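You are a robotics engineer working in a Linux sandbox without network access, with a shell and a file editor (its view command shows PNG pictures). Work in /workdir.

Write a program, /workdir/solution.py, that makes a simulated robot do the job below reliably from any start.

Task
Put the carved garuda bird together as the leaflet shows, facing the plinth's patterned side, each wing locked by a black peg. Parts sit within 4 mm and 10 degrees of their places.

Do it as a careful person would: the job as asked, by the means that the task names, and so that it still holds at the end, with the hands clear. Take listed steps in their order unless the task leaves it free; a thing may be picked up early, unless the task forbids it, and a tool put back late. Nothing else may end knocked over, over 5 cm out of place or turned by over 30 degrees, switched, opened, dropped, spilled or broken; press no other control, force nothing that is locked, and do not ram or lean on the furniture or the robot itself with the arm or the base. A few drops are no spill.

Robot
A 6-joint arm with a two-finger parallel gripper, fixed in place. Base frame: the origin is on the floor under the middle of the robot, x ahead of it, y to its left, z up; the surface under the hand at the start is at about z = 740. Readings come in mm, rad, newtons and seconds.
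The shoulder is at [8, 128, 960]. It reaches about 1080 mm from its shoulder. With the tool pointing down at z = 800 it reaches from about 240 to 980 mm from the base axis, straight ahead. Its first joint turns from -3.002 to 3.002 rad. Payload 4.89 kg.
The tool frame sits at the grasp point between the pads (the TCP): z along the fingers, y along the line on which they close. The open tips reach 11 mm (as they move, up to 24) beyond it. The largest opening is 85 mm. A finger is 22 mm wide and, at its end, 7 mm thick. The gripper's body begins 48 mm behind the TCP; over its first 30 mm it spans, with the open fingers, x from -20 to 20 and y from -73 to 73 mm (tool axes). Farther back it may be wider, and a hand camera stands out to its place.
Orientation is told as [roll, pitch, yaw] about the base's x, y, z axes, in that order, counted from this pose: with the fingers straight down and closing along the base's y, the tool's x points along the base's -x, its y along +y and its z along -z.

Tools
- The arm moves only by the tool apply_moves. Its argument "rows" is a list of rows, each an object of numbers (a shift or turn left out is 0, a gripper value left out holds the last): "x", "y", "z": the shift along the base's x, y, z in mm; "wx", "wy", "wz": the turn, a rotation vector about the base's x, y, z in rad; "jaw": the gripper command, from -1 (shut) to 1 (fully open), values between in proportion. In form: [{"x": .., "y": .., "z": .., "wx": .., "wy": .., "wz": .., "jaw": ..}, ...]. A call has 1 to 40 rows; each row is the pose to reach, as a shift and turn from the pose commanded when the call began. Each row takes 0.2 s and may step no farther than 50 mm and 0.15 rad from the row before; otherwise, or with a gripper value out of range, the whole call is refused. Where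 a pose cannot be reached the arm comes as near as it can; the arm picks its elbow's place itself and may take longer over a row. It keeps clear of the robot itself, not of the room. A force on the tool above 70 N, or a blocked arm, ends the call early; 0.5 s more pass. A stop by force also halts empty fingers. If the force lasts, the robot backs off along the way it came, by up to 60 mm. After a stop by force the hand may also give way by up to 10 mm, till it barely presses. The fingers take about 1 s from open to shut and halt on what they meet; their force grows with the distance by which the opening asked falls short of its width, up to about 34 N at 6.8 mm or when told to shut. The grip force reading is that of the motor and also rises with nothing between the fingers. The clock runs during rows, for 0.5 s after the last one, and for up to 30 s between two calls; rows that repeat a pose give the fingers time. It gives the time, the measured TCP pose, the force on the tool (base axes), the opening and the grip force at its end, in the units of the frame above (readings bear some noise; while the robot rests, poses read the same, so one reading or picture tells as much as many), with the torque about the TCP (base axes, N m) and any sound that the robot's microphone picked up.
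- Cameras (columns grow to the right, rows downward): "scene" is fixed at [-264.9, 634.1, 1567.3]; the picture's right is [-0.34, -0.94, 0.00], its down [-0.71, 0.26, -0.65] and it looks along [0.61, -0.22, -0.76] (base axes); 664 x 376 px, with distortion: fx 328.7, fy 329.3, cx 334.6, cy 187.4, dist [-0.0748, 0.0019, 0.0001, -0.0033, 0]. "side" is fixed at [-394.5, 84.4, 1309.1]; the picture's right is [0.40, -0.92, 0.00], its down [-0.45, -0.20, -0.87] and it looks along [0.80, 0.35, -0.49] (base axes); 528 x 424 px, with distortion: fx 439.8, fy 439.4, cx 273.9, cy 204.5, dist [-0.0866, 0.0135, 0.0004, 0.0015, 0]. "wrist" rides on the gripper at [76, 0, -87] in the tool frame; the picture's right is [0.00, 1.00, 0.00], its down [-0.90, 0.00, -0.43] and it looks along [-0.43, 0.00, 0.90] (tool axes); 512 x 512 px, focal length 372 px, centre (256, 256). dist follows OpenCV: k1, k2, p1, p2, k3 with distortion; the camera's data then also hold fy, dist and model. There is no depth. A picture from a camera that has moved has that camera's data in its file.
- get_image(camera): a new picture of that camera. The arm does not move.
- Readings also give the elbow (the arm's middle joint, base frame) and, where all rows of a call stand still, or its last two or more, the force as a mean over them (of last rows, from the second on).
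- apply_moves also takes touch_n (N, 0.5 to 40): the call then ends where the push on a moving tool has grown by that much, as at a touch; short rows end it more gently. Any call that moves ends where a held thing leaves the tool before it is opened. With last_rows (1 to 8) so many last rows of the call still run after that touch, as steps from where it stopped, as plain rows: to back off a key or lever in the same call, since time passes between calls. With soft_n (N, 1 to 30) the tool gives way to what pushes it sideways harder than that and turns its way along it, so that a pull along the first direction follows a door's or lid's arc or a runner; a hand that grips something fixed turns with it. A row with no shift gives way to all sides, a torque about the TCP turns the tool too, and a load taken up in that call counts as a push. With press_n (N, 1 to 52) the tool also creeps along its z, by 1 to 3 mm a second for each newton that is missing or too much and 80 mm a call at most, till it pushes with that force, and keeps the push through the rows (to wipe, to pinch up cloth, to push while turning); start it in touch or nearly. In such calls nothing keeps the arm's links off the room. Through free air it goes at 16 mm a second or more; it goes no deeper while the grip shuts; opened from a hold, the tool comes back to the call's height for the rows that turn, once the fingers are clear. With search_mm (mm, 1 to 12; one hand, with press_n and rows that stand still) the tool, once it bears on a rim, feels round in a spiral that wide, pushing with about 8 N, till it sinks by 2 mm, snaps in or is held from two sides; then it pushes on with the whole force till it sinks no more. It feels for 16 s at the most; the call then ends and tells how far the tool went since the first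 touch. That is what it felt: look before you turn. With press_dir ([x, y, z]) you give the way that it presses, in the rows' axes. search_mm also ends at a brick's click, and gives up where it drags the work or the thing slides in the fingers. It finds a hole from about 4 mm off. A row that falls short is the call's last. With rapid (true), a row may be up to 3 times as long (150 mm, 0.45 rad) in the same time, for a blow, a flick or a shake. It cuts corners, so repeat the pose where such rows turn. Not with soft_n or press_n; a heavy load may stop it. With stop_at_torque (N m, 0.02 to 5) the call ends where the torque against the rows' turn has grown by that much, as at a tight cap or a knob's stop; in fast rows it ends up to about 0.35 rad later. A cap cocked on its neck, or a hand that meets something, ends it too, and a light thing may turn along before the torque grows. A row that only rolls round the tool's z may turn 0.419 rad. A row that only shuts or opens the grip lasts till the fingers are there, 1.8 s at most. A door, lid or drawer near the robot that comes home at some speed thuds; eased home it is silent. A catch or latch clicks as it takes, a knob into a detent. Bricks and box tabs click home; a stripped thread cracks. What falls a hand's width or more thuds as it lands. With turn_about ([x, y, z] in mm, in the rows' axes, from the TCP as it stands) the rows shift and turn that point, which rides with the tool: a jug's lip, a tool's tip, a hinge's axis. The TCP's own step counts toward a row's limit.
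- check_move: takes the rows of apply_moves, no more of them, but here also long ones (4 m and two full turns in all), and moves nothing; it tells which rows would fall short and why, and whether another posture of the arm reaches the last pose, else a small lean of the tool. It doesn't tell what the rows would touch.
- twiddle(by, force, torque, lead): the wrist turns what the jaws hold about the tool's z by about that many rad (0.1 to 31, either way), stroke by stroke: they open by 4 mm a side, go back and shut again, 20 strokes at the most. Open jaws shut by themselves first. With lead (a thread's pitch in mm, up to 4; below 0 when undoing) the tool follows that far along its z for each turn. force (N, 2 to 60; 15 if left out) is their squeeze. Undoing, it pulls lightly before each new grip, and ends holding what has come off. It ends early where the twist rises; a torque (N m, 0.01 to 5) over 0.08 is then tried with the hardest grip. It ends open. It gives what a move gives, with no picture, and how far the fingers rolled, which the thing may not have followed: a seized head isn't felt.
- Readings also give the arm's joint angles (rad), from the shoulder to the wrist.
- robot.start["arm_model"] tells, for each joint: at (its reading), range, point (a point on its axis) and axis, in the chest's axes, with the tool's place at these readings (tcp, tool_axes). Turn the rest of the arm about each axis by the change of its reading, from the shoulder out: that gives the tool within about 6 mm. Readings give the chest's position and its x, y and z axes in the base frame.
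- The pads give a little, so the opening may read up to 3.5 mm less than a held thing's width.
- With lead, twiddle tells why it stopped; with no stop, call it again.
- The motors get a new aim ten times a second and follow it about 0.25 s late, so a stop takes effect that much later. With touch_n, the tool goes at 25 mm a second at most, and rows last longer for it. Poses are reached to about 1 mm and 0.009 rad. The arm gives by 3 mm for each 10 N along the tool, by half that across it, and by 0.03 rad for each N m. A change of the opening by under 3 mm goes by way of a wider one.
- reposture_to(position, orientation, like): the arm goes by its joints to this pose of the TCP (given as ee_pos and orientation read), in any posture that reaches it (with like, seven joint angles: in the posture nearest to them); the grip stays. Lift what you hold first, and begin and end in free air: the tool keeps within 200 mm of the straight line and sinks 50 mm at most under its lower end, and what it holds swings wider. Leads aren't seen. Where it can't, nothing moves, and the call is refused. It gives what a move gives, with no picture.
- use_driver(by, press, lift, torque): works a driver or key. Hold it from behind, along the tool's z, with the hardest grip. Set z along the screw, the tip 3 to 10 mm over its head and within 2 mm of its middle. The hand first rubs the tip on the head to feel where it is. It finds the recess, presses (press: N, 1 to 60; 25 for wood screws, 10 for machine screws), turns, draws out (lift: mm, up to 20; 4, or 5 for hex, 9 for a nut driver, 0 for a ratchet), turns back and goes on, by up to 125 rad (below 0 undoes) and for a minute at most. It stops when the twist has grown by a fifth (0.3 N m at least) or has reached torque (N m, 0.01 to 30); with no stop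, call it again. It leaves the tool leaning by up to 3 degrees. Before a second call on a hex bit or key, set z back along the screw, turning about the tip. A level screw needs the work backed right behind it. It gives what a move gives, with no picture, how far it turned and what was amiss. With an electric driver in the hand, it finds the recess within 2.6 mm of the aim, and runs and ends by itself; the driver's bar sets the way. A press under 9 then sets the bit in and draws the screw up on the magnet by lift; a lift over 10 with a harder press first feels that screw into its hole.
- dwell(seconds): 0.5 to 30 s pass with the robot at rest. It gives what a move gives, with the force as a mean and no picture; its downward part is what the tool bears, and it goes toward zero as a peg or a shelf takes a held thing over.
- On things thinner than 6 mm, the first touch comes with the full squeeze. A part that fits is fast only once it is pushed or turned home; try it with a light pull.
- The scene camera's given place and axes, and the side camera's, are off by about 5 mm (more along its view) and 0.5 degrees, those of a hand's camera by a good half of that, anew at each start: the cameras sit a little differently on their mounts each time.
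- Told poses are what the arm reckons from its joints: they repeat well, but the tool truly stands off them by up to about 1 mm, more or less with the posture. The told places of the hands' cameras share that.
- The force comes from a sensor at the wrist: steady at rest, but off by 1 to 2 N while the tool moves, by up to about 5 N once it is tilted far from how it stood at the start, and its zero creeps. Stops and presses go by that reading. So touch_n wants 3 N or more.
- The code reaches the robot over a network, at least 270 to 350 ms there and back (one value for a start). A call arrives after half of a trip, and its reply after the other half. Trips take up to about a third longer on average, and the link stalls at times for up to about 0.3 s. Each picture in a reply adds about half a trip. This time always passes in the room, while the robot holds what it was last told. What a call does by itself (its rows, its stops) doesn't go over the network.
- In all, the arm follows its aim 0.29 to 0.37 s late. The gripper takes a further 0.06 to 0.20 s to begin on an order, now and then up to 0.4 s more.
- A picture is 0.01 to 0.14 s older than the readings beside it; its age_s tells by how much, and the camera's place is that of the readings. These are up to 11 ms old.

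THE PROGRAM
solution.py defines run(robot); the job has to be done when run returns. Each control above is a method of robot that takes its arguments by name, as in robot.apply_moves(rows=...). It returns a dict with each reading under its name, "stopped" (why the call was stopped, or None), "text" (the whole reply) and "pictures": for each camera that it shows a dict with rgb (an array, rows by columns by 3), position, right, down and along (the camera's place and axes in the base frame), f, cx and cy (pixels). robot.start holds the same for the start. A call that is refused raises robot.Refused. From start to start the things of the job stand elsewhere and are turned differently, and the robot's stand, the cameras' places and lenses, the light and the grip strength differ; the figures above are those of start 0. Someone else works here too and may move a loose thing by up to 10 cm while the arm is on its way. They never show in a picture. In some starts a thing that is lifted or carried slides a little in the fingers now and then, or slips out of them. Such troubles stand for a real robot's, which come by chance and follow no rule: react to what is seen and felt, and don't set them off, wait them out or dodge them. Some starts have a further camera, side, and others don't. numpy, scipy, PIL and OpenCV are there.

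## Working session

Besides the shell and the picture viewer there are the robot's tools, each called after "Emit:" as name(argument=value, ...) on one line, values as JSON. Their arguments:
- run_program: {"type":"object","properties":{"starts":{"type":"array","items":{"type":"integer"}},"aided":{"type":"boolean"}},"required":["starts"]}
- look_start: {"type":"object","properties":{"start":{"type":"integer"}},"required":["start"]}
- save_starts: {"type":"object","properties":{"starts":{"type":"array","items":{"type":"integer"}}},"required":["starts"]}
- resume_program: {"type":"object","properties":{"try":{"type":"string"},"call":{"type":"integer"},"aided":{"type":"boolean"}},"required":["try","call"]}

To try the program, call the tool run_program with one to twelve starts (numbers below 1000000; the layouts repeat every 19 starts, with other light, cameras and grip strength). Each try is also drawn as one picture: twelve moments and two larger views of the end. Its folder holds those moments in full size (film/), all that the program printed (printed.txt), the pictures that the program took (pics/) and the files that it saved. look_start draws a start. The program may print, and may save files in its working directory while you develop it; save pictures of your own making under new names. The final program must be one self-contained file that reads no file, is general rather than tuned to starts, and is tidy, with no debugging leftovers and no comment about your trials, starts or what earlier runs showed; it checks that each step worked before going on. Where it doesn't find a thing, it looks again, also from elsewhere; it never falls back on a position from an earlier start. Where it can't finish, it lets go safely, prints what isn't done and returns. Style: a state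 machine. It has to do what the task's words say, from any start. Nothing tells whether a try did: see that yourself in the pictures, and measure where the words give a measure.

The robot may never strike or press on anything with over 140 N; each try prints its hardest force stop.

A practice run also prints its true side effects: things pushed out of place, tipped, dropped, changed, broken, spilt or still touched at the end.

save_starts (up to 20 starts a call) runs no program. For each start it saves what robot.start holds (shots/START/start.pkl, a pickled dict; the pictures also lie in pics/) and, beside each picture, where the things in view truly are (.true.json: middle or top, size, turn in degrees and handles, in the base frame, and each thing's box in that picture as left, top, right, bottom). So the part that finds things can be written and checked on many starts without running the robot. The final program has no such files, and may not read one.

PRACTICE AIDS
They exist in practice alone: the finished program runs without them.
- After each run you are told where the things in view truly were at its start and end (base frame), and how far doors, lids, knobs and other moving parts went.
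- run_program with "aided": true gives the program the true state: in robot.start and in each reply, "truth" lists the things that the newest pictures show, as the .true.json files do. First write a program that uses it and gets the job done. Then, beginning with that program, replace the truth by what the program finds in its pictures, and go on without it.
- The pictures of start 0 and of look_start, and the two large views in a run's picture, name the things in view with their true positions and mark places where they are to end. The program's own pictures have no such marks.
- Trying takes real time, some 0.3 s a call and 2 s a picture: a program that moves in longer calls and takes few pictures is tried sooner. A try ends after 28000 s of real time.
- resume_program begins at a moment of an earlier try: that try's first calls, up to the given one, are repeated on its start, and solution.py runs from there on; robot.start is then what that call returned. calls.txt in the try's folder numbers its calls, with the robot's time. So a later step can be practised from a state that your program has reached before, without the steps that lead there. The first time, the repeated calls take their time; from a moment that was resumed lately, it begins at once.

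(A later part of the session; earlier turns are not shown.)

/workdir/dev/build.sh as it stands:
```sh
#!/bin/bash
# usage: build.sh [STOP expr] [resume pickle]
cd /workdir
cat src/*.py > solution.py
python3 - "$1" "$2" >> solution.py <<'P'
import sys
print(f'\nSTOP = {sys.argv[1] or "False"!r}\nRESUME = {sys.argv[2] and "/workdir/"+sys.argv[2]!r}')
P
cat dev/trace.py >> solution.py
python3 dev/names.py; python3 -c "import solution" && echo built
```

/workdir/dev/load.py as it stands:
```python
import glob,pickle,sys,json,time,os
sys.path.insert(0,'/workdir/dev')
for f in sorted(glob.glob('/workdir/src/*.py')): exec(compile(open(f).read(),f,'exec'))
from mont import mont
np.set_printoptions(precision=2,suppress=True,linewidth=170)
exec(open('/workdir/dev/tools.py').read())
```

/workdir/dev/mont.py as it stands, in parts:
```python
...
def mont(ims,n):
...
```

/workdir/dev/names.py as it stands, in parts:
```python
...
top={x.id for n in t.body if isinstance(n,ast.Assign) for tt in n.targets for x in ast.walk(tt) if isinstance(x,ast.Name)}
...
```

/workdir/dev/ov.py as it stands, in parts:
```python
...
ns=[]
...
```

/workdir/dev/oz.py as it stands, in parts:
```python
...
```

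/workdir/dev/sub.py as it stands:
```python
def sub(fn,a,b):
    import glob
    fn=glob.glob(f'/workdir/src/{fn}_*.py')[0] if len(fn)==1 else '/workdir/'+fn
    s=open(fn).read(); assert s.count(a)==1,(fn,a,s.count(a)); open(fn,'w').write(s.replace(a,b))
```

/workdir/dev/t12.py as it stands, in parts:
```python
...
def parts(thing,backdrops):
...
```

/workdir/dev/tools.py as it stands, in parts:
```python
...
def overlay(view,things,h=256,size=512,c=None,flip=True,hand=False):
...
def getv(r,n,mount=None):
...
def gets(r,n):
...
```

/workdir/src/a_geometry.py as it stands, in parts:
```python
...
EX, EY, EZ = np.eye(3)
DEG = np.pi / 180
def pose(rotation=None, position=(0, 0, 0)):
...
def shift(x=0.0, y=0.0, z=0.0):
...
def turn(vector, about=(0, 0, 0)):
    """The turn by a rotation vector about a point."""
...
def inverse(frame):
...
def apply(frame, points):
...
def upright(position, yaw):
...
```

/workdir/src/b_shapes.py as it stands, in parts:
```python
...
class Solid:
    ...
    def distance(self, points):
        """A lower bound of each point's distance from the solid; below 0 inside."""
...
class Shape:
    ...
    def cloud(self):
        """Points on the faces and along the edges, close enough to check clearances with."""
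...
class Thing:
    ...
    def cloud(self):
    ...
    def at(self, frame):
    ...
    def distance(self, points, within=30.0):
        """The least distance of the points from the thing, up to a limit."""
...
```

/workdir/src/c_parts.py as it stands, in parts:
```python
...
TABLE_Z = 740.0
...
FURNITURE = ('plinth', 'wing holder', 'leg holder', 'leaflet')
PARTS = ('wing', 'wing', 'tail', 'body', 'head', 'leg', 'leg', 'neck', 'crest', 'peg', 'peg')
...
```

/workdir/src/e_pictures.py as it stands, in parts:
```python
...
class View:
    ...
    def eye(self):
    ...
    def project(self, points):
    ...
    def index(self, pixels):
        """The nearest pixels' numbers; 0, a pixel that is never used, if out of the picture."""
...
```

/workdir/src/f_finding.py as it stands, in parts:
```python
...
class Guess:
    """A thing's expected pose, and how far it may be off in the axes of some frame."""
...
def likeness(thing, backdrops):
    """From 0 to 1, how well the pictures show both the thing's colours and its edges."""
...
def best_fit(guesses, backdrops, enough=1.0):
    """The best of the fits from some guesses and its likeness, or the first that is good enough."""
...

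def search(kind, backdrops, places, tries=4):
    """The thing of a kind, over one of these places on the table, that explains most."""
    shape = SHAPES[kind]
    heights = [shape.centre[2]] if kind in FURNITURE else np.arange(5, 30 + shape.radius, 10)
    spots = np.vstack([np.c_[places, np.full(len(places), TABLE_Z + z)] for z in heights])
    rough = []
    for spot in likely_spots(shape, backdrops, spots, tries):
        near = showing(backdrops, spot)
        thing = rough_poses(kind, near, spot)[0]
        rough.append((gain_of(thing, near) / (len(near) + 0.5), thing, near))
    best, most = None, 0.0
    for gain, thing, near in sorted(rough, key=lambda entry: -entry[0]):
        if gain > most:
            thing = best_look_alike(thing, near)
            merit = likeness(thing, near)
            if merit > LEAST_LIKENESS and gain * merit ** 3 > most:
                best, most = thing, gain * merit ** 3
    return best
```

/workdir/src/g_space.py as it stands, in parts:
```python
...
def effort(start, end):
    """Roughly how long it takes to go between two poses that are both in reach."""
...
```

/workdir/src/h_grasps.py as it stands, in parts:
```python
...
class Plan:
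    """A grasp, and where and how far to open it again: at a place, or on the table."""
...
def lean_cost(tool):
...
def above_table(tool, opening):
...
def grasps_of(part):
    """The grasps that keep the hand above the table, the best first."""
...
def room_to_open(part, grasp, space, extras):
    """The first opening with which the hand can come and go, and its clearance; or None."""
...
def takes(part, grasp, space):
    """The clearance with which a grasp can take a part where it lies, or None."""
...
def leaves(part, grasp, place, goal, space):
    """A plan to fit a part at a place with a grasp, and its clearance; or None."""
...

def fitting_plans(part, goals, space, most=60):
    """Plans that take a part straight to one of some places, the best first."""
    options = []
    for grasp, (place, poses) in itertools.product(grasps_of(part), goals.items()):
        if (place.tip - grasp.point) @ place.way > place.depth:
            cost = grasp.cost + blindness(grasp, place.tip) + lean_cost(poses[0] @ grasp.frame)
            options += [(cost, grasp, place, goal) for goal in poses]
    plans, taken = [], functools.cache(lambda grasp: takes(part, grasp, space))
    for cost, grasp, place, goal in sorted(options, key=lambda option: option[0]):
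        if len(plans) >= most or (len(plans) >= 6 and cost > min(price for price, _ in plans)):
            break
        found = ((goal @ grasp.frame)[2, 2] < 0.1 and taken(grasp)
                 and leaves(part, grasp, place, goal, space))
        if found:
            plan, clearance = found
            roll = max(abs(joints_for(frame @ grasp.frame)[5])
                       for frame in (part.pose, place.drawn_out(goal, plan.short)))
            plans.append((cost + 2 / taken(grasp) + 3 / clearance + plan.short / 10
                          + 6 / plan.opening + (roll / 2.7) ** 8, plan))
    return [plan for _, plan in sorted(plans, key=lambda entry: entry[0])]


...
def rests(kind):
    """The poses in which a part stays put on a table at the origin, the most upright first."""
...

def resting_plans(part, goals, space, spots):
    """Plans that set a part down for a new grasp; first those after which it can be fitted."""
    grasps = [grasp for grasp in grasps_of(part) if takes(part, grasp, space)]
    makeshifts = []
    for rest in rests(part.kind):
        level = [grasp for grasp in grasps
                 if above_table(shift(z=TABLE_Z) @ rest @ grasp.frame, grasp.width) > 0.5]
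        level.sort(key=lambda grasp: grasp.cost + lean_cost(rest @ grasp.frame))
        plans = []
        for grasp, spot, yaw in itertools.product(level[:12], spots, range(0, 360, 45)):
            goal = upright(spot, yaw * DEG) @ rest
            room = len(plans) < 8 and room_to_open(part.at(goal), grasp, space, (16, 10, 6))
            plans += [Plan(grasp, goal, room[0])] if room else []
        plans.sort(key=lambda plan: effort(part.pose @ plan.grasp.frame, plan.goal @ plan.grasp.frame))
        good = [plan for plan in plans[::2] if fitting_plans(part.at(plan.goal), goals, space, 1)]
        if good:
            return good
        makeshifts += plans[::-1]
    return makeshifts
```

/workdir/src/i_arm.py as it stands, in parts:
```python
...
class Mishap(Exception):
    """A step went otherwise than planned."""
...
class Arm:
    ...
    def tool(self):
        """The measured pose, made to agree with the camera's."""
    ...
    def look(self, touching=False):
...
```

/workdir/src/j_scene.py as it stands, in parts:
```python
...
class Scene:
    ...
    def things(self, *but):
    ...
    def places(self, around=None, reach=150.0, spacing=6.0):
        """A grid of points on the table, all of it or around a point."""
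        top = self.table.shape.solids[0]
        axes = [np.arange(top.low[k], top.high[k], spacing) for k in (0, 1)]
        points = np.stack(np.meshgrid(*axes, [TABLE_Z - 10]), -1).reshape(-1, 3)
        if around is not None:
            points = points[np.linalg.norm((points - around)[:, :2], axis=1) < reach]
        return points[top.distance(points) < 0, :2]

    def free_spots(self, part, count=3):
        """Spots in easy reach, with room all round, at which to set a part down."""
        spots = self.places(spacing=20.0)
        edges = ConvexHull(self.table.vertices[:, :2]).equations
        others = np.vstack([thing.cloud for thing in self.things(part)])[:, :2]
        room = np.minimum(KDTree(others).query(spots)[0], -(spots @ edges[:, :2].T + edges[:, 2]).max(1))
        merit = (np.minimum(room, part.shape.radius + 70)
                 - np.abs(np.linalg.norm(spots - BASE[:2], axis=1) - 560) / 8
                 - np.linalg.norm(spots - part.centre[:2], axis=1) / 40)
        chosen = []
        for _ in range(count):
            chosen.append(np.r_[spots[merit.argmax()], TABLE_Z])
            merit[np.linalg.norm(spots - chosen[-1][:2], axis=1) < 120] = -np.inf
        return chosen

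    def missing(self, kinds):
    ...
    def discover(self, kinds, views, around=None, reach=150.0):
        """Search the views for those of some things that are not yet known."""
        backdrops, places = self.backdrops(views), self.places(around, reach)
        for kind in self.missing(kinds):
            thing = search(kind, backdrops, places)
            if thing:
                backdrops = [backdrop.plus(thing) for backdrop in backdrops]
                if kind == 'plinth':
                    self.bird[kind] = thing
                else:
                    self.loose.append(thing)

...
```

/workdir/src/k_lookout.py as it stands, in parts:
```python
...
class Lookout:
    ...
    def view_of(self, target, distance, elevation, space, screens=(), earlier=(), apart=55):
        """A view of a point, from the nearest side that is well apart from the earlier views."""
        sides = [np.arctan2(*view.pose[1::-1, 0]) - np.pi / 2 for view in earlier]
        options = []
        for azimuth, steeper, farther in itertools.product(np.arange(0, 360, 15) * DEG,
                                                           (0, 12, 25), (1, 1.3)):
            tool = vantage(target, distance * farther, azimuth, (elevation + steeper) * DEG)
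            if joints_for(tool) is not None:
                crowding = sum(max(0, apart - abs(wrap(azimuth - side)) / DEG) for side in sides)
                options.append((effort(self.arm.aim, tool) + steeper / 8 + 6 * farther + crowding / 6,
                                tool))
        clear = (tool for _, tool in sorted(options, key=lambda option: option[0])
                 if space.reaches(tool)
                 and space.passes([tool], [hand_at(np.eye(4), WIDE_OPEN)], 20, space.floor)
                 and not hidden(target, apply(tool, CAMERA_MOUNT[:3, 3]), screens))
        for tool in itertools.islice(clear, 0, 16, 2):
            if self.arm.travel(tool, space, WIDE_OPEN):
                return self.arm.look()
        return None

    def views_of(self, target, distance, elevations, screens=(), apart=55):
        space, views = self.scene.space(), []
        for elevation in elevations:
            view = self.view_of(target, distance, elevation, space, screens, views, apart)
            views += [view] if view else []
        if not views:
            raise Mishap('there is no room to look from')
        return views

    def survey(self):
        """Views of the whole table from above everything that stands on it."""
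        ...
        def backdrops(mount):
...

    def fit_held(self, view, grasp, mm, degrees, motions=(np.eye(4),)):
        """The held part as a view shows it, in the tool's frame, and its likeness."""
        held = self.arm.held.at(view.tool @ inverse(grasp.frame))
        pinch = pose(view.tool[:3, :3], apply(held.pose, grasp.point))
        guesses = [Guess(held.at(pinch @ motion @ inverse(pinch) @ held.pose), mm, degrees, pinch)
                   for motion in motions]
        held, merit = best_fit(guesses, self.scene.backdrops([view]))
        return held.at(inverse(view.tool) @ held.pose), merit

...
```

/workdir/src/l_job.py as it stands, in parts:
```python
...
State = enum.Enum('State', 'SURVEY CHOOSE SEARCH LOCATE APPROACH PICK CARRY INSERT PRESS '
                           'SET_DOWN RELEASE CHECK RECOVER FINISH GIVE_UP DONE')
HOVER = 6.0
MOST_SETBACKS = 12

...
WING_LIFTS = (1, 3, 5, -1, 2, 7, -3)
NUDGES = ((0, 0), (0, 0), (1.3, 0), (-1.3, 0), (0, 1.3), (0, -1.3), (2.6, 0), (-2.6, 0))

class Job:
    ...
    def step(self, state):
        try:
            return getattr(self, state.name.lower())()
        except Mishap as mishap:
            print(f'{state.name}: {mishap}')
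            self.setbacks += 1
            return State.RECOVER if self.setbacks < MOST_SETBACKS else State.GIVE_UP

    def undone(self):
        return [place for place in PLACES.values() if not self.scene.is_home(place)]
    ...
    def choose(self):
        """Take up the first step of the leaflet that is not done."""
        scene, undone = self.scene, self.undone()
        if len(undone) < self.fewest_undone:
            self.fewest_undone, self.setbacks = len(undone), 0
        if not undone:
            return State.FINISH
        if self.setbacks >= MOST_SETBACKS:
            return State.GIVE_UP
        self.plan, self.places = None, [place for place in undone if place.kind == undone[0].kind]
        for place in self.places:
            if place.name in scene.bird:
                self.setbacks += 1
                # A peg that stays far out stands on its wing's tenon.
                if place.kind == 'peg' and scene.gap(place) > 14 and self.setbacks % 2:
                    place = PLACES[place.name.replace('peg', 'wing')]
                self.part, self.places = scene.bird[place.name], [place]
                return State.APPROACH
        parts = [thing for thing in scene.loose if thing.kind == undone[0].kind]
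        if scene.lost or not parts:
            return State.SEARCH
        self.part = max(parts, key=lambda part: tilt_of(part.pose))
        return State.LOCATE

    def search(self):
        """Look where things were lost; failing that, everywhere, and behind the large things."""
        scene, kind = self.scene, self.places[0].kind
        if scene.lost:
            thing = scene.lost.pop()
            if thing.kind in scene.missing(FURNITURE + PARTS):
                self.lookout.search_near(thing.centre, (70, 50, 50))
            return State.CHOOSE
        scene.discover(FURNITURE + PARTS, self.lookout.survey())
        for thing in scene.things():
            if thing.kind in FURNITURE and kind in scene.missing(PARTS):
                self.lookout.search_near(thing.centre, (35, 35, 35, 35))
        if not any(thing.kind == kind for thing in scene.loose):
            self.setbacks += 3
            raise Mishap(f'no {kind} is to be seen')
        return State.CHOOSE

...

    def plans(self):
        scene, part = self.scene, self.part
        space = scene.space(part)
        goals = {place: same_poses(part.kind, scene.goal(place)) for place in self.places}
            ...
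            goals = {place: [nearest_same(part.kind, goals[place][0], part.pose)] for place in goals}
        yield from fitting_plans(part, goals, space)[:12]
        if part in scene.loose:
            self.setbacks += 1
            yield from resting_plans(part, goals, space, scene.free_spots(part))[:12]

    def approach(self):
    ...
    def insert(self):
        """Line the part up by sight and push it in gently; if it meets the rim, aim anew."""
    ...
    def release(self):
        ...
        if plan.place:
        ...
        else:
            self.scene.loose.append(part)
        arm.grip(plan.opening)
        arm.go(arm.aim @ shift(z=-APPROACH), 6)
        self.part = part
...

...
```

```bash
cd /workdir && dev/lg 017 257 320 "#|fit_held" | cut -c1-150 | head -90; python3 dev/ov.py 17 400 90 261-290
```

```text
 #257 look eye [192. 368. 872.]
 best 0.89 [fit_held 1] peg [163.7 352.9 746.1] yaw -177.7 tilt 89.9 | err [0.7 0.9 0.1] tyaw -62 ttilt 90
== CARRY peg #257 clock 479.8 cpu 3 real 9
 #258 move 6 [ 0. 0. 25.] j9.0 tNone -> [146.2, 343.0, 792.7] F[-0.7, -0.1, 0.4] w12.2 
 #260 move 40 [376.2 92.2 152.4] j9.0 tNone -> [522.6, 435.4, 945.4] F[-4.1, 0.4, 1.4] w12.2 
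 #261 move 1 [ 0. 0. -3.] j9.0 tNone -> [522.6, 435.4, 942.2] F[-4.5, 1.5, 0.5] w12.2 
== INSERT peg #261 clock 493.4 cpu 3 real 16
 #262 look eye [482. 340. 890.]
 best 0.78 [fit_held 1] peg [531.6 456.2 922. ] yaw 40.8 tilt 0.2 | err [0.6 1.2 0. ] tyaw 156 ttilt 0
 best 0.80 [fit_held 11] peg [532.8 459.2 921.7] yaw 40.9 tilt 15.9 | err [ 1.8 4.2 -0.3] tyaw 156 ttilt 0
 #263 move 5 [ 0.5 2.4 -12.4] j9.0 t8 -> [522.6, 437.0, 929.9] F[-2.6, 1.3, 0.6] w12.2 
 #264 look eye [477. 333. 909.]
 best 0.83 [fit_held 1] peg [530.1 454.7 903.7] yaw 40.8 tilt 0.1 | err [ 1.1 3.7 -0.3] tyaw 156 ttilt 16
 #265 move 15 [ 0.4 1. -31.3] j9.0 t5 -> [523.1, 438.3, 922.0] F[-3.1, 0.5, 1.1] w12.2 row 6: TOUCH
 #266 look eye [478. 334. 901.]
 #267 move 2 [0.1 0. 4.7] j9.0 tNone -> [522.9, 438.3, 927.2] F[-2.8, 0.9, 0.9] w12.2 
 #268 move 2 [ 0.2 -0.1 3. ] j9.0 t8 -> [523.1, 438.3, 930.0] F[-3.0, 0.8, 1.0] w12.2 
 #269 look eye [477. 334. 909.]
 best 0.81 [fit_held 1] peg [530.8 455.9 903.6] yaw 40.3 tilt 0.0 | err [ 1.8 3.9 -1.4] tyaw 155 ttilt 18
 #270 move 15 [ -0.1 -0.1 -31.3] j9.0 t5 -> [523.0, 438.0, 921.4] F[-2.6, 1.4, 1.3] w12.2 row 7: TOUCH
 #271 look eye [477. 334. 900.]
 #272 move 2 [0.1 0.1 5.2] j9.0 tNone -> [523.1, 438.2, 926.5] F[-3.7, 1.5, 0.6] w12.2 
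 #273 move 2 [0.5 1.3 3. ] j9.0 t8 -> [524.0, 439.7, 930.0] F[-2.9, 0.9, 0.9] w12.2 
 #274 look eye [479. 335. 909.]
 best 0.83 [fit_held 1] peg [531.7 457.2 903.8] yaw 40.7 tilt 0.2 | err [ 1.7 5.2 -1.2] tyaw 156 ttilt 21
 #275 move 15 [ -0.4 0. -31.4] j9.0 t5 -> [524.2, 439.5, 920.8] F[-2.7, 1.2, 0.9] w12.2 row 7: TOUCH
 #276 look eye [479. 335. 900.]
 #277 move 2 [-0.7 0. 5.7] j9.0 tNone -> [522.9, 440.2, 926.6] F[-3.4, 0.5, 0.6] w12.2 
 #278 move 2 [-0.8 -2.7 3.1] j9.0 t8 -> [522.0, 436.9, 929.6] F[-2.8, 1.0, 0.9] w12.2 
 #279 look eye [476. 333. 909.]
 best 0.79 [fit_held 1] peg [530. 454.7 903.4] yaw 40.3 tilt 0.5 | err [ 3. 5.7 -1.6] tyaw 155 ttilt 24
 #280 move 15 [ 0.1 0.1 -31.2] j9.0 t5 -> [521.8, 437.0, 919.9] F[-3.5, 1.5, 1.0] w12.2 row 8: TOUCH
 #281 look eye [474. 333. 899.]
 #282 move 2 [0.6 0.1 6.4] j9.0 tNone -> [522.7, 437.6, 926.4] F[-2.8, 0.2, 0.5] w12.2 
 #283 move 2 [-0.4 1.1 3.1] j9.0 t8 -> [522.5, 438.4, 929.5] F[-2.6, 1.0, 0.3] w12.2 
 #284 look eye [476. 334. 908.]
 best 0.77 [fit_held 1] peg [530.3 455.8 903.2] yaw 40.3 tilt 0.3 | err [ 3.3 6.8 -2.8] tyaw 155 ttilt 28
 #285 move 15 [ -0.5 0.2 -31. ] j9.0 t5 -> [522.3, 438.5, 918.6] F[-3.2, 1.8, 0.7] w12.2 row 8: TOUCH
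 #286 look eye [477. 334. 897.]
 #287 move 2 [-0.6 0. 7.8] j9.0 tNone -> [520.8, 438.6, 926.6] F[-2.8, 0.8, 0.4] w12.2 
 #288 move 2 [ 2.6 -0.8 3. ] j9.0 t8 -> [523.7, 437.8, 929.5] F[-2.8, 1.0, 0.4] w12.2 
 #289 look eye [477. 334. 908.]
 best 0.68 [fit_held 1] peg [531.3 455.8 903.7] yaw 40.3 tilt 0.2 | err [ 3.3 7.8 -3.3] tyaw 156 ttilt 32
 best 0.71 [fit_held 11] peg [532. 457.5 904.3] yaw 40.3 tilt 15.4 | err [ 4. 9.5 -2.7] tyaw 156 ttilt 32
 #290 move 16 [ 2.6 5.2 -27.3] j9.0 t5 -> [526.6, 442.8, 903.6] F[-0.9, 0.6, 3.9] w12.2 
 #291 look eye [480. 337. 913.]
== PRESS peg #291 clock 536.0 cpu 9 real 54
== RELEASE peg #291 clock 536.0 cpu 9 real 54
 #292 move 1 [0. 0. 0.] j-0.5 tNone -> [526.3, 442.8, 902.5] F[-1.7, 0.8, 1.4] w22.0 
 #293 move 9 [-12.5 -28.6 32.4] j9.0 tNone -> [514.0, 414.6, 935.0] F[-2.8, 0.4, 1.2] w22.0 
== CHECK peg #293 clock 541.2 cpu 9 real 56
 #295 move 5 [ 1.8 -15.5 -3.3] j1.0 tNone -> [515.7, 398.9, 931.9] F[-1.7, 0.4, 0.8] w85.0 
 #296 look eye [487. 292. 966.]
 #298 move 12 [-28.5 43.7 7.7] j1.0 tNone -> [487.6, 442.5, 939.0] F[-0.8, 0.2, 0.5] w85.0 
 #299 look eye [387. 416. 990.]
== CHOOSE peg #299 clock 547.9 cpu 10 real 61
== SEARCH peg #299 clock 547.9 cpu 10 real 61
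 #301 move 8 [-0.4 0. 27.2] j1.0 tNone -> [486.7, 442.2, 966.0] F[-0.9, 0.0, 0.0] w85.0 
 #302 look eye [ 421. 425. 1061.]
 #304 move 19 [102.1 -88.9 -28.7] j1.0 tNone -> [589.3, 354.0, 937.8] F[-0.7, -0.1, 0.5] w85.0 
 #305 look eye [ 637. 271. 1003.]
 #307 move 20 [-33.2 107.5 31.7] j1.0 tNone -> [556.0, 460.9, 968.9] F[-0.2, -0.1, 0.4] w85.0 
 #308 look eye [ 614. 476. 1069.]
== CHOOSE peg #308 clock 564.1 cpu 12 real 71
== LOCATE peg #308 clock 564.1 cpu 12 real 71
== RECOVER peg #308 clock 564.1 cpu 14 real 73
 #309 move 6 [-5.3 -1.5 29.5] j9.0 t15 -> [550.7, 459.1, 998.3] F[-1.1, 0.5, 0.1] w85.0 
== CHOOSE peg #309 clock 570.1 cpu 14 real 75
== LOCATE peg #309 clock 570.1 cpu 14 real 75
== RECOVER peg #309 clock 570.1 cpu 16 real 76
 #310 move 6 [-5.3 -1.5 29.5] j9.0 t15 -> [545.4, 458.5, 1028.6] F[-0.7, -0.6, 0.2] w85.0 
== CHOOSE peg #310 clock 574.0 cpu 16 real 78
== LOCATE peg #310 clock 574.0 cpu 16 real 78
== RECOVER peg #310 clock 574.0 cpu 18 real 80
 #311 move 6 [-5.3 -1.5 29.5] j9.0 t15 -> [540.1, 456.7, 1057.9] F[-1.2, -0.7, 0.2] w85.0 
== CHOOSE peg #311 clock 578.1 cpu 18 real 81
== LOCATE peg #311 clock 578.1 cpu 18 real 81
== RECOVER peg #311 clock 578.1 cpu 19 real 83
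```

View /workdir/tmp/r.png

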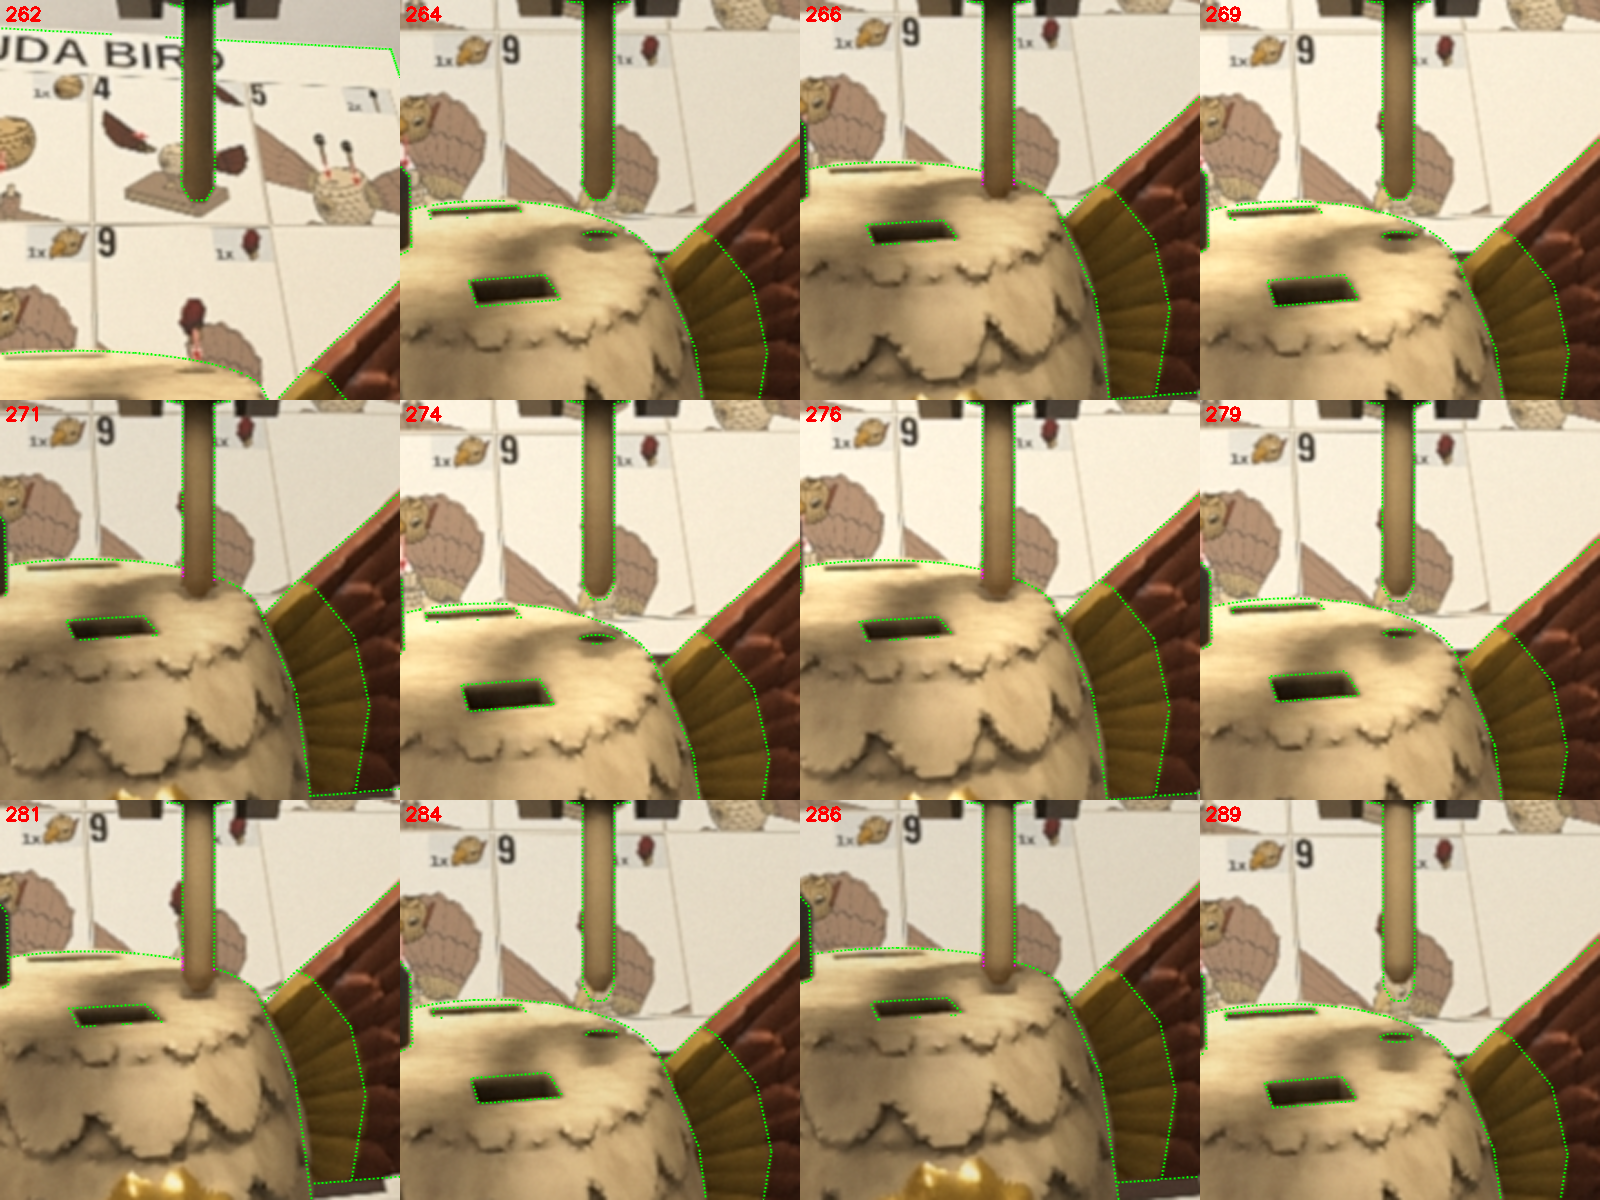

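```bash
cd /workdir && python3 - <<'E'
import sys; sys.path.insert(0,'dev')
from sub import sub
s=open('src/k_lookout.py').read()
i=s.index('    def fit_held(')
s=s[:i]+'''    def fit_held(self, view, grasp, mm, degrees, motion=np.eye(4)):
        """The held part as a view shows it, in the tool's frame, and its likeness."""
        noted = inverse(grasp.frame)
        pinch = view.tool @ shift(*apply(noted, grasp.point))
        held = self.arm.held.at(pinch @ motion @ inverse(pinch) @ view.tool @ noted)
        held, merit = best_fit([Guess(held, mm, degrees, pinch)], self.scene.backdrops([view]))
        return held.at(inverse(view.tool) @ held.pose), merit

    def note_held(self, part, grasp):
        """See how a part sits in the fingers that have just shut on it."""
        view = self.arm.look(touching=True)
        self.arm.held, grasp.frame = part, inverse(part.pose) @ view.tool
        self.arm.held, grasp.likeness = self.fit_held(view, grasp, (0.5, 0.7, 0.1), (0.3, 0.1, 2))
        grasp.frame = inverse(self.arm.held.pose)

    def track_held(self, view, grasp):
        """Fit the held part. If it has slid in the fingers, the grasp is noted anew;
        the farther the slide, the more clearly the picture has to show it."""
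        def drift(thing):
            return np.linalg.norm(apply(grasp.frame, thing.vertices) - thing.shape.vertices, axis=1)

        held, merit = self.fit_held(view, grasp, (0.5, 0.3, 0.1), (0.3, 0.3, 2))
        if np.median(drift(held)) > 0.8 or merit < grasp.likeness - 0.06:
            down = -view.tool[2, :3] * (1, 0, 1)
            motions = [shift(*down * mm) for mm in (0, 4, 8)]
            motions += [turn(angle * DEG * axis) for axis in (EY, held.pose[:3, 2] * 2)
                        for angle in (-16, -8, 8, 16)]
            fits = [self.fit_held(view, grasp, (0.5, 0.3, 0.5) + 4 * np.abs(down), (1, 2, 8), motion)
                    for motion in motions]
            held, merit = max([(held, merit), *fits],
                              key=lambda found: found[1] - 0.15 * drift(found[0]).max() / held.shape.radius)
            if np.median(drift(held)) > 0.8:
                grasp.frame, grasp.likeness = inverse(held.pose), merit
        self.arm.held = held
'''
open('src/k_lookout.py','w').write(s)
E
dev/lg 017 299 309 "peg" | tail -12;  python3 dev/oz.py 17 400 -90 "(524,443,879)" 296-308
```

```text
 like 0.26 [search] peg [732.1 419. 761.4] yaw 106.3 tilt 62.8 | err [ 208.1 -24. -117.6] tyaw 153 ttilt 83
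 like 0.27 [search] peg [719.8 414.8 755.7] yaw -53.9 tilt 122.8 | err [ 195.8 -28.2 -123.3] tyaw 153 ttilt 83
 like 0.60 [search] peg [597.9 472.1 748.6] yaw 151.9 tilt 102.9 | err [ 73.9 29.1 -130.4] tyaw 153 ttilt 83
 like 0.33 [search] peg [459.9 282.4 768.4] yaw 80.9 tilt 149.3 | err [ -64.1 -160.6 -110.6] tyaw 153 ttilt 83
 HAVE peg [495.1 461.9 865.5] yaw -10.8 tilt 0.8 | err [ 0.1 -0.1 0.5] tyaw 0 ttilt 0
 HAVE peg [597.9 472.1 748.6] yaw 151.9 tilt 102.9 | err [ 73.9 29.1 -130.4] tyaw 153 ttilt 83
== CHOOSE peg #308 clock 564.1 cpu 12 real 71
== LOCATE peg #308 clock 564.1 cpu 12 real 71
== RECOVER peg #308 clock 564.1 cpu 14 real 73
== CHOOSE peg #309 clock 570.1 cpu 14 real 75
== LOCATE peg #309 clock 570.1 cpu 14 real 75
== RECOVER peg #309 clock 570.1 cpu 16 real 76
```

View /workdir/tmp/r.png

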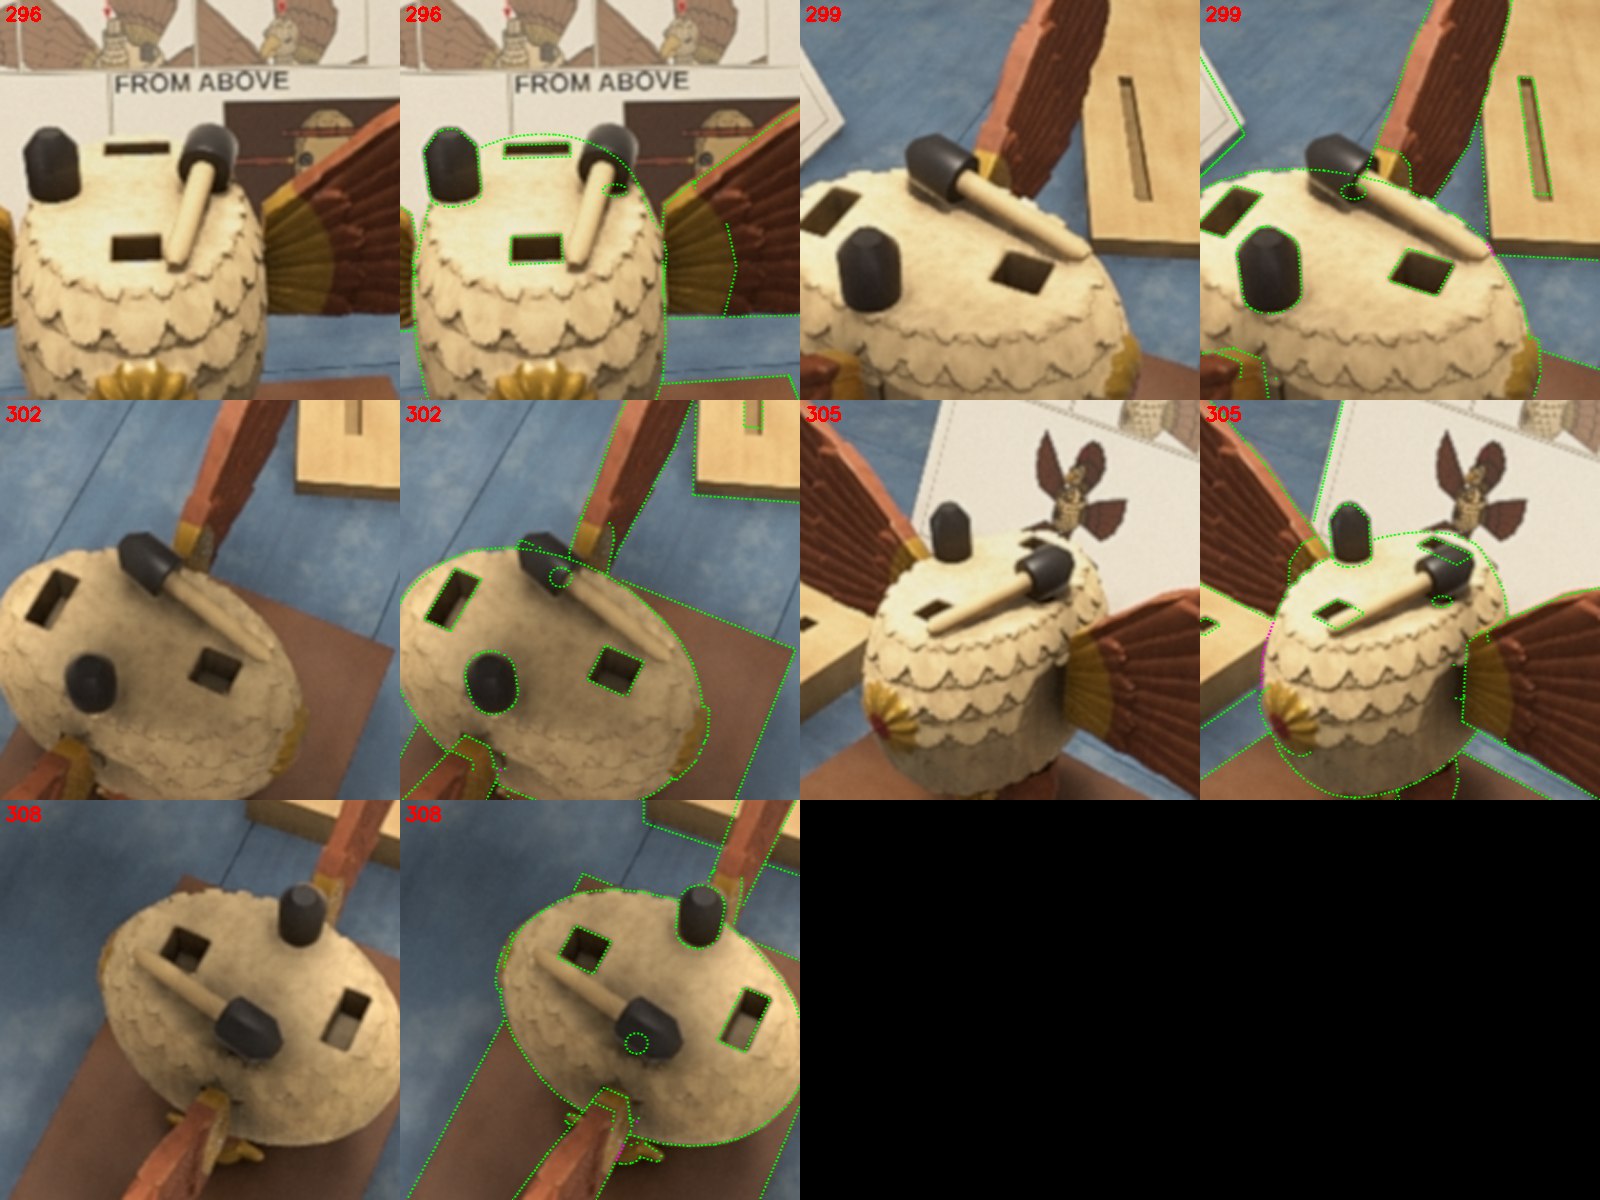

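```bash
cd /workdir && python3 - <<'E'
import sys; sys.path.insert(0,'dev')
from sub import sub
sub('f','''def search(kind, backdrops, places, tries=4):
    """The thing of a kind, over one of these places on the table, that explains most."""''','''def search(kind, backdrops, places, tries=4):
    """The thing of a kind, over one of these places, that explains most."""''')
sub('f','''np.c_[places, np.full(len(places), TABLE_Z + z)] for z''','''places + z * EZ for z''')
sub('j','''        return points[top.distance(points) < 0, :2]''','''        return points[top.distance(points) < 0] + 10 * EZ''')
sub('j','''self.places(spacing=20.0)''','''self.places(spacing=20.0)[:, :2]''')
sub('j','''        for kind in self.missing(kinds):
            thing = search(kind, backdrops, places)
''','''        perches = [thing.cloud[thing.cloud[:, 2] > thing.cloud[:, 2].max() - 3][::8]
                   for name, thing in self.bird.items() if name in ('plinth', 'body')]
        for kind in self.missing(kinds):
            thing = search(kind, backdrops, places if kind in FURNITURE else np.vstack([places, *perches]))
''')
sub('k','(0, 12, 25), (1, 1.3))','(0, 12, 25), (1, 1.3, 1.8))')
sub('k','''        if not views:
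            raise Mishap('there is no room to look from')
        return views
''','''        if not views and not screens:
            raise Mishap('there is no room to look from')
        return views or self.views_of(target, distance, elevations, apart=apart)
''')
sub('h','''def fitting_plans(part, goals, space, most=60):
    """Plans that take a part straight to one of some places, the best first."""''','''def fitting_plans(part, goals, space, lean, most=60):
    """Plans that fit a part at one of some places with at most this lean, the best first."""''')
sub('h','''        if (place.tip - grasp.point) @ place.way > place.depth:
''','''        if ((place.tip - grasp.point) @ place.way > place.depth
                and -(poses[0] @ grasp.frame)[2, 2] > np.cos(lean)):
''')
sub('h','''        found = ((goal @ grasp.frame)[2, 2] < 0.1 and taken(grasp)
                 and leaves(part, grasp, place, goal, space))
''','''        found = taken(grasp) and leaves(part, grasp, place, goal, space)
''')
s=open('src/h_grasps.py').read(); i=s.index('def resting_plans')
s=s[:i]+'''def resting_plans(part, space, spots):
    """A few plans for each way to set a part down for a new grasp."""
    grasps = [grasp for grasp in grasps_of(part) if takes(part, grasp, space)]
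    chosen = []
    for rest in rests(part.kind):
        level = [grasp for grasp in grasps
                 if above_table(shift(z=TABLE_Z) @ rest @ grasp.frame, grasp.width) > 0.5]
        level.sort(key=lambda grasp: grasp.cost + lean_cost(rest @ grasp.frame))
        plans = []
        for grasp, spot, yaw in itertools.product(level[:12], spots, range(0, 360, 45)):
            goal = upright(spot, yaw * DEG) @ rest
            room = len(plans) < 8 and room_to_open(part.at(goal), grasp, space, (16, 10, 6))
            plans += [Plan(grasp, goal, room[0])] if room else []
        plans.sort(key=lambda plan: effort(part.pose @ plan.grasp.frame, plan.goal @ plan.grasp.frame))
        chosen += plans[::2]
    return chosen
'''
open('src/h_grasps.py','w').write(s)
sub('l','''        yield from fitting_plans(part, goals, space)[:12]
        if part in scene.loose:
            self.setbacks += 1
            yield from resting_plans(part, goals, space, scene.free_spots(part))[:12]
''','''        detours = []
        for lean in (62 * DEG, 96 * DEG):
            yield from fitting_plans(part, goals, space, lean)[:12]
            if part in scene.loose:
                detours = detours or resting_plans(part, space, scene.free_spots(part))
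            yield from (plan for plan in detours if fitting_plans(part.at(plan.goal), goals, space, lean, 1))
        yield from detours[self.setbacks % 4::2]
''')
sub('l','''    def plans(self):
''','''    def plans(self):
        """Plans for the part, straight to its place or by way of the table, the safest first."""
''')
sub('l','''        try:
            return getattr(self, state.name.lower())()
        except Mishap as mishap:
            print(f'{state.name}: {mishap}')
            self.setbacks += 1
            return State.RECOVER if self.setbacks < MOST_SETBACKS else State.GIVE_UP
''','''        if self.setbacks >= MOST_SETBACKS:
            state = State.GIVE_UP
        try:
            return getattr(self, state.name.lower())()
        except Mishap as mishap:
            print(f'{state.name}: {mishap}')
            self.setbacks += 1
            return State.RECOVER
''')
sub('l','''        if self.setbacks >= MOST_SETBACKS:
            return State.GIVE_UP
        self.plan, self''','''        self.plan, self''')
sub('l','''        if scene.lost:
            thing''','''        if scene.lost and self.setbacks % 4 < 3:
            thing''')
sub('l','''        scene.discover(FURNITURE + PARTS, self.lookout.survey())
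''','''        scene.lost.clear()
        scene.discover(FURNITURE + PARTS, self.lookout.survey())
''')
sub('l','''            self.scene.loose.append(part)
''','''            self.scene.loose.append(part)
            self.setbacks += 1
''')
sub('l',', (0, -1.3), (2.6, 0), (-2.6, 0))',', (0, -1.3))')
sub('l','MOST_SETBACKS = 12','MOST_SETBACKS = 16')
E
dev/build.sh "job.setbacks>3" runs/015_start1/s/0251_APPROACH.pkl
```

```text
built
```

Emit:
resume_program(try="015_start1", call=251, aided=true)

```text
start 1: the program ran to its end; ended at 760 s after 144 calls; force stops 0; side effects: none; picture: runs/018_start1/film.png
truly, at the start (base frame, mm): bird plinth middle [512.0, 446.0, 754.0], turned -9.0 degrees; carved bird body middle [328.0, 321.0, 768.0], turned 6.0 degrees; bird leg middle [228.0, 375.0, 780.0], turned 68.0 degrees; carved wing middle [755.0, 419.0, 793.0], turned -169.0 degrees; black locking peg middle [64.0, 456.0, 746.0], turned -82.0 degrees; bird leg middle [206.0, 637.0, 780.0], turned -106.0 degrees; carved wing middle [870.0, 344.0, 793.0], turned 11.0 degrees; black locking peg middle [163.0, 352.0, 746.0], turned -61.0 degrees; fan-shaped tail middle [724.0, 312.0, 807.0], turned 11.0 degrees; bird neck middle [116.0, 612.0, 768.0], turned 126.0 degrees; beaked bird head middle [452.0, 279.0, 756.0], turned 85.0 degrees; red crest middle [334.0, 447.0, 773.0], turned -6.0 degrees; wing holder middle [803.0, 377.0, 753.0], turned 11.0 degrees
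truly, at the end (base frame, mm): bird plinth middle [517.0, 445.0, 754.0], turned -10.0 degrees; carved bird body middle [519.0, 452.0, 846.0], turned -12.0 degrees; bird leg middle [532.0, 443.0, 791.0], turned -10.0 degrees; carved wing middle [591.0, 441.0, 885.0], turned -12.0 degrees; black locking peg middle [502.0, 460.0, 865.0], turned -1.0 degrees; bird leg middle [503.0, 448.0, 792.0], turned -10.0 degrees; carved wing middle [448.0, 471.0, 885.0], turned 169.0 degrees; black locking peg middle [538.0, 453.0, 865.0], turned -158.0 degrees; fan-shaped tail middle [525.0, 478.0, 915.0], turned -10.0 degrees; bird neck middle [116.0, 612.0, 768.0], turned 126.0 degrees; beaked bird head middle [452.0, 279.0, 756.0], turned 85.0 degrees; red crest middle [334.0, 447.0, 773.0], turned -6.0 degrees; bird leaflet middle [544.0, 704.0, 873.0], turned -11.0 degrees; wing holder middle [803.0, 377.0, 753.0], turned 11.0 degrees; leg holder middle [264.0, 498.0, 751.0], turned -6.0 degrees
END RECOVER undone ['left peg', 'neck', 'head', 'crest'] clock 758.9 cpu 66 real 268 MB 202
```

```bash
cd /workdir && dev/lg 018 0 900 "SEATED|^[A-Z_]+:|sight|lean|Error" | cut -c1-220 | tail -90
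```

```text
 None w12 open 36/28 lift 25 cost 1.6 short 0.0 tcp [-20.34 -9.87 35.59] z [ 0.87 0.42 -0.26] y [ 0.44 -0.9 0. ] lean 15/75
 left peg w12 open 36/22 lift 25 cost 0.0 short 12.0 tcp [ 0. 0. 48.14] z [ 0. 0. -1.] y [1. 0. 0.] lean 0/0
 left peg w12 open 36/28 lift 25 cost 0.0 short 12.0 tcp [ 0. 0. 48.14] z [ 0. 0. -1.] y [1. 0. 0.] lean 0/0
 sight 0.4s out 25.2 gap 57.2 tipoff [-0.31 -0.45 57.24] ang 0.1 inhand [ 0.04 0.02 -0. ] [-0. 0.03 -0. ]
 sight 0.4s out 5.5 gap 37.5 tipoff [-0.54 0.32 37.52] ang 0.1 inhand [ 0.06 0.03 -0. ] [-0.01 0.06 -0. ]
 sight 0.4s out -22.4 gap 9.6 tipoff [ 0.37 -0.45 9.58] ang 0.1 inhand [ 0.06 0.03 -0. ] [-0.01 0.06 -0. ]
 SEATED right wing like 0.71 gap 4.12 beside 0.74 ang 3.0 wing [439. 469.9 884.7] yaw 171.5 tilt 2.8 | err [-2. 0.9 -0.3] tyaw 172 ttilt 3
 SEATED left peg like 0.58 gap 0.57 beside 0.01 ang 0.3 peg [531.2 455.7 865.7] yaw -9.4 tilt 0.3 | err [0.2 0.7 0.7] tyaw -155 ttilt 0
 right wing w7 open 31/23 lift 25 cost 0.0 short 0 tcp [48. 0. 24.63] z [ 0. 0. -1.] y [0. 1. 0.] lean 3/0
 sight 0.7s out -18.3 gap 3.7 tipoff [ 3.65 -0.28 0.49] ang 0.6 inhand [0. 0. 0.] [0. 0. 0.]
 sight 0.7s out -18.4 gap 3.6 tipoff [ 3.6 -0.13 0.85] ang 0.5 inhand [0. 0. 0.] [0. 0. 0.]
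 sight 0.7s out -18.4 gap 3.6 tipoff [ 3.6 -0.79 0.65] ang 1.0 inhand [0. 0. 0.] [0. 0. 0.]
 SEATED right wing like 0.77 gap 0.50 beside 0.81 ang 3.7 wing [449.3 470.7 884.2] yaw 169.3 tilt 3.7 | err [ 1.3 0.7 -0.8] tyaw 169 ttilt 3
 SEATED right peg like 0.52 gap 0.25 beside 0.01 ang 0.6 peg [502. 460.3 865.9] yaw -11.7 tilt 0.6 | err [0. 0.3 0.9] tyaw -1 ttilt 0
 tail w7 open 31/23 lift 25 cost 0.0 short 0 tcp [ 0. 0. 72.63] z [ 0. 0. -1.] y [0. 1. 0.] lean 0/0
 sight 0.4s out 25.2 gap 39.2 tipoff [-0.18 0.61 39.24] ang 0.5 inhand [0.21 0.02 0. ] [-0. -0.01 -0.23]
 sight 0.5s out 6.1 gap 20.1 tipoff [-0.4 -0.53 20.13] ang 0.5 inhand [0.08 0.02 0. ] [ 0.01 -0. -0.29]
 sight 0.4s out -13.8 gap 0.2 tipoff [0.52 0.14 0.16] ang 0.3 inhand [0.08 0.02 0. ] [ 0.01 -0. -0.29]
 SEATED left leg like 0.52 gap 0.79 beside 0.03 ang 0.7 leg [531.8 443.7 792.3] yaw -10.4 tilt 0.1 | err [-0.2 0.7 1.3] tyaw -10 ttilt 0
 SEATED left peg like 0.45 gap 0.67 beside 0.01 ang 0.4 peg [537.2 453.1 865.8] yaw -11.1 tilt 0.4 | err [-0.8 0.1 0.8] tyaw -158 ttilt 0
 SEATED tail like 0.78 gap 0.26 beside 0.03 ang 1.4 tail [524.9 478.2 914.9] yaw -10.1 tilt 1.0 | err [-0.1 0.2 -0.1] tyaw -10 ttilt 0
APPROACH: the peg is out of reach
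APPROACH: the peg is out of reach
APPROACH: the peg is out of reach
APPROACH: the peg is out of reach
```

```bash
cd /workdir && dev/lg 018 0 900 "^==|peg.*ttilt" | grep -B1 -A6 "== LOCATE peg\|== CHECK tail" | head -30; ls runs/018*/v | tail -6 | tr '\n' ' '
```

```text
== RELEASE peg #263 clock 492.8 cpu 3 real 21
== LOCATE peg #265 clock 497.1 cpu 3 real 23
 like 0.77 [locate] peg [ 39.5 439.9 763.5] yaw 133.6 tilt 0.0 | err [0.5 0.9 0.5] tyaw -110 ttilt 0
 like 0.75 [locate] peg [ 39.5 439.8 763.5] yaw -140.2 tilt 0.0 | err [0.5 0.8 0.5] tyaw -110 ttilt 0
== APPROACH peg #274 clock 513.0 cpu 4 real 34
== PICK peg #276 clock 521.1 cpu 6 real 40
 best 0.68 [pick 1] peg [ 39.3 439.8 763.5] yaw 133.6 tilt 0.0 | err [0.3 0.8 0.5] tyaw -110 ttilt 0
 best 0.81 [fit_held 1] peg [ 39.3 439.7 763.5] yaw 133.6 tilt 0.1 | err [ 0.3 0.7 -0.5] tyaw -110 ttilt 0
--
== RELEASE tail #339 clock 635.3 cpu 18 real 147
== CHECK tail #341 clock 640.6 cpu 18 real 150
 best 0.48 [track_bird 1] peg [537.4 453.1 865.3] yaw -11.1 tilt 0.4 | err [-0.6 0.1 0.3] tyaw -158 ttilt 0
 best 0.71 [track_bird 1] peg [502. 460.4 865.3] yaw -11.1 tilt 0.4 | err [0. 0.4 0.3] tyaw -1 ttilt 0
 best 0.45 [find_seated 8] peg [537.2 453.1 865.8] yaw -11.1 tilt 0.4 | err [-0.8 0.1 0.8] tyaw -158 ttilt 0
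 SEATED left peg like 0.45 gap 0.67 beside 0.01 ang 0.4 peg [537.2 453.1 865.8] yaw -11.1 tilt 0.4 | err [-0.8 0.1 0.8] tyaw -158 ttilt 0
== CHOOSE tail #347 clock 648.1 cpu 20 real 157
== SEARCH tail #347 clock 648.1 cpu 20 real 157
--
== CHOOSE tail #356 clock 662.9 cpu 22 real 168
== LOCATE peg #356 clock 662.9 cpu 22 real 168
 like 0.56 [locate] peg [526.9 463.2 877.6] yaw -64.1 tilt 85.0 | err [-11.1 10.2 12.6] tyaw -158 ttilt 0
 like 0.55 [locate] peg [523.7 457.5 882.2] yaw -125.3 tilt 100.0 | err [-14.3 4.5 17.2] tyaw -158 ttilt 0
== APPROACH peg #365 clock 681.9 cpu 23 real 180
== RECOVER peg #365 clock 681.9 cpu 34 real 191
== CHOOSE peg #366 clock 696.4 cpu 34 real 197
== LOCATE peg #366 clock 696.4 cpu 34 real 197
 like 0.56 [locate] peg [524. 458.1 881.9] yaw -40.1 tilt 98.5 | err [-14. 5.1 16.9] tyaw -158 ttilt 0
 like 0.52 [locate] peg [523.6 457.3 882.7] yaw 134.3 tilt 101.6 | err [-14.4 4.3 17.7] tyaw -158 ttilt 0
== APPROACH peg #375 clock 711.3 cpu 35 real 208
== RECOVER peg #375 clock 711.3 cpu 46 real 218
0379.pkl 0382.pkl 0385.pkl 0389.pkl 0392.pkl 0395.pkl 
```

```bash
cd /workdir && cat > dev/t13.py <<'E'
__name__='x'
exec(open('/workdir/dev/t12.py').read())
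j=gets(18,341); t=j.scene.bird['left peg']; V=[getv(18,n) for n in (344,347,359,362)]
parts(t,j.scene.backdrops(V,t))
ims=[overlay(v,[j.scene.table]+j.scene.things(),60,400,v.project(t.centre)) for v in V]
cv2.imwrite('/workdir/tmp/r.png',mont(ims,4))
E
python3 dev/t13.py
```

```text
  col 6 302 0.5 [[43.0, 34.0, 24.0], [52.0, 42.0, 31.0], [64.80000000000001, 56.0, 47.0]] [  0.  88.  35.   1.   0.   1. 127.   1. 252. 124. 178. 178. 255.]
  edges 29 0.53 2.45
  edges 0 nan nan
  col 6 281 0.78 [[36.0, 30.0, 24.0], [44.0, 37.0, 29.0], [54.0, 44.0, 36.0]] [  0.  24.  26.   1.   0.   0. 200.   1. 254.  51. 178. 178. 255.]
  edges 39 0.99 0.44
  col 6 240 0.69 [[29.0, 25.0, 18.0], [34.0, 28.0, 22.0], [40.0, 34.0, 28.0]] [  0.  56.  19.   1.   0.   0. 177.   1. 245.  75. 178. 178. 255.]
  edges 33 0.71 1.3<string>:12: RuntimeWarning: Mean of empty slice.
numpy/_core/_methods.py:144: RuntimeWarning: invalid value encountered in scalar divide
  ret = ret.dtype.type(ret / rcount)
```

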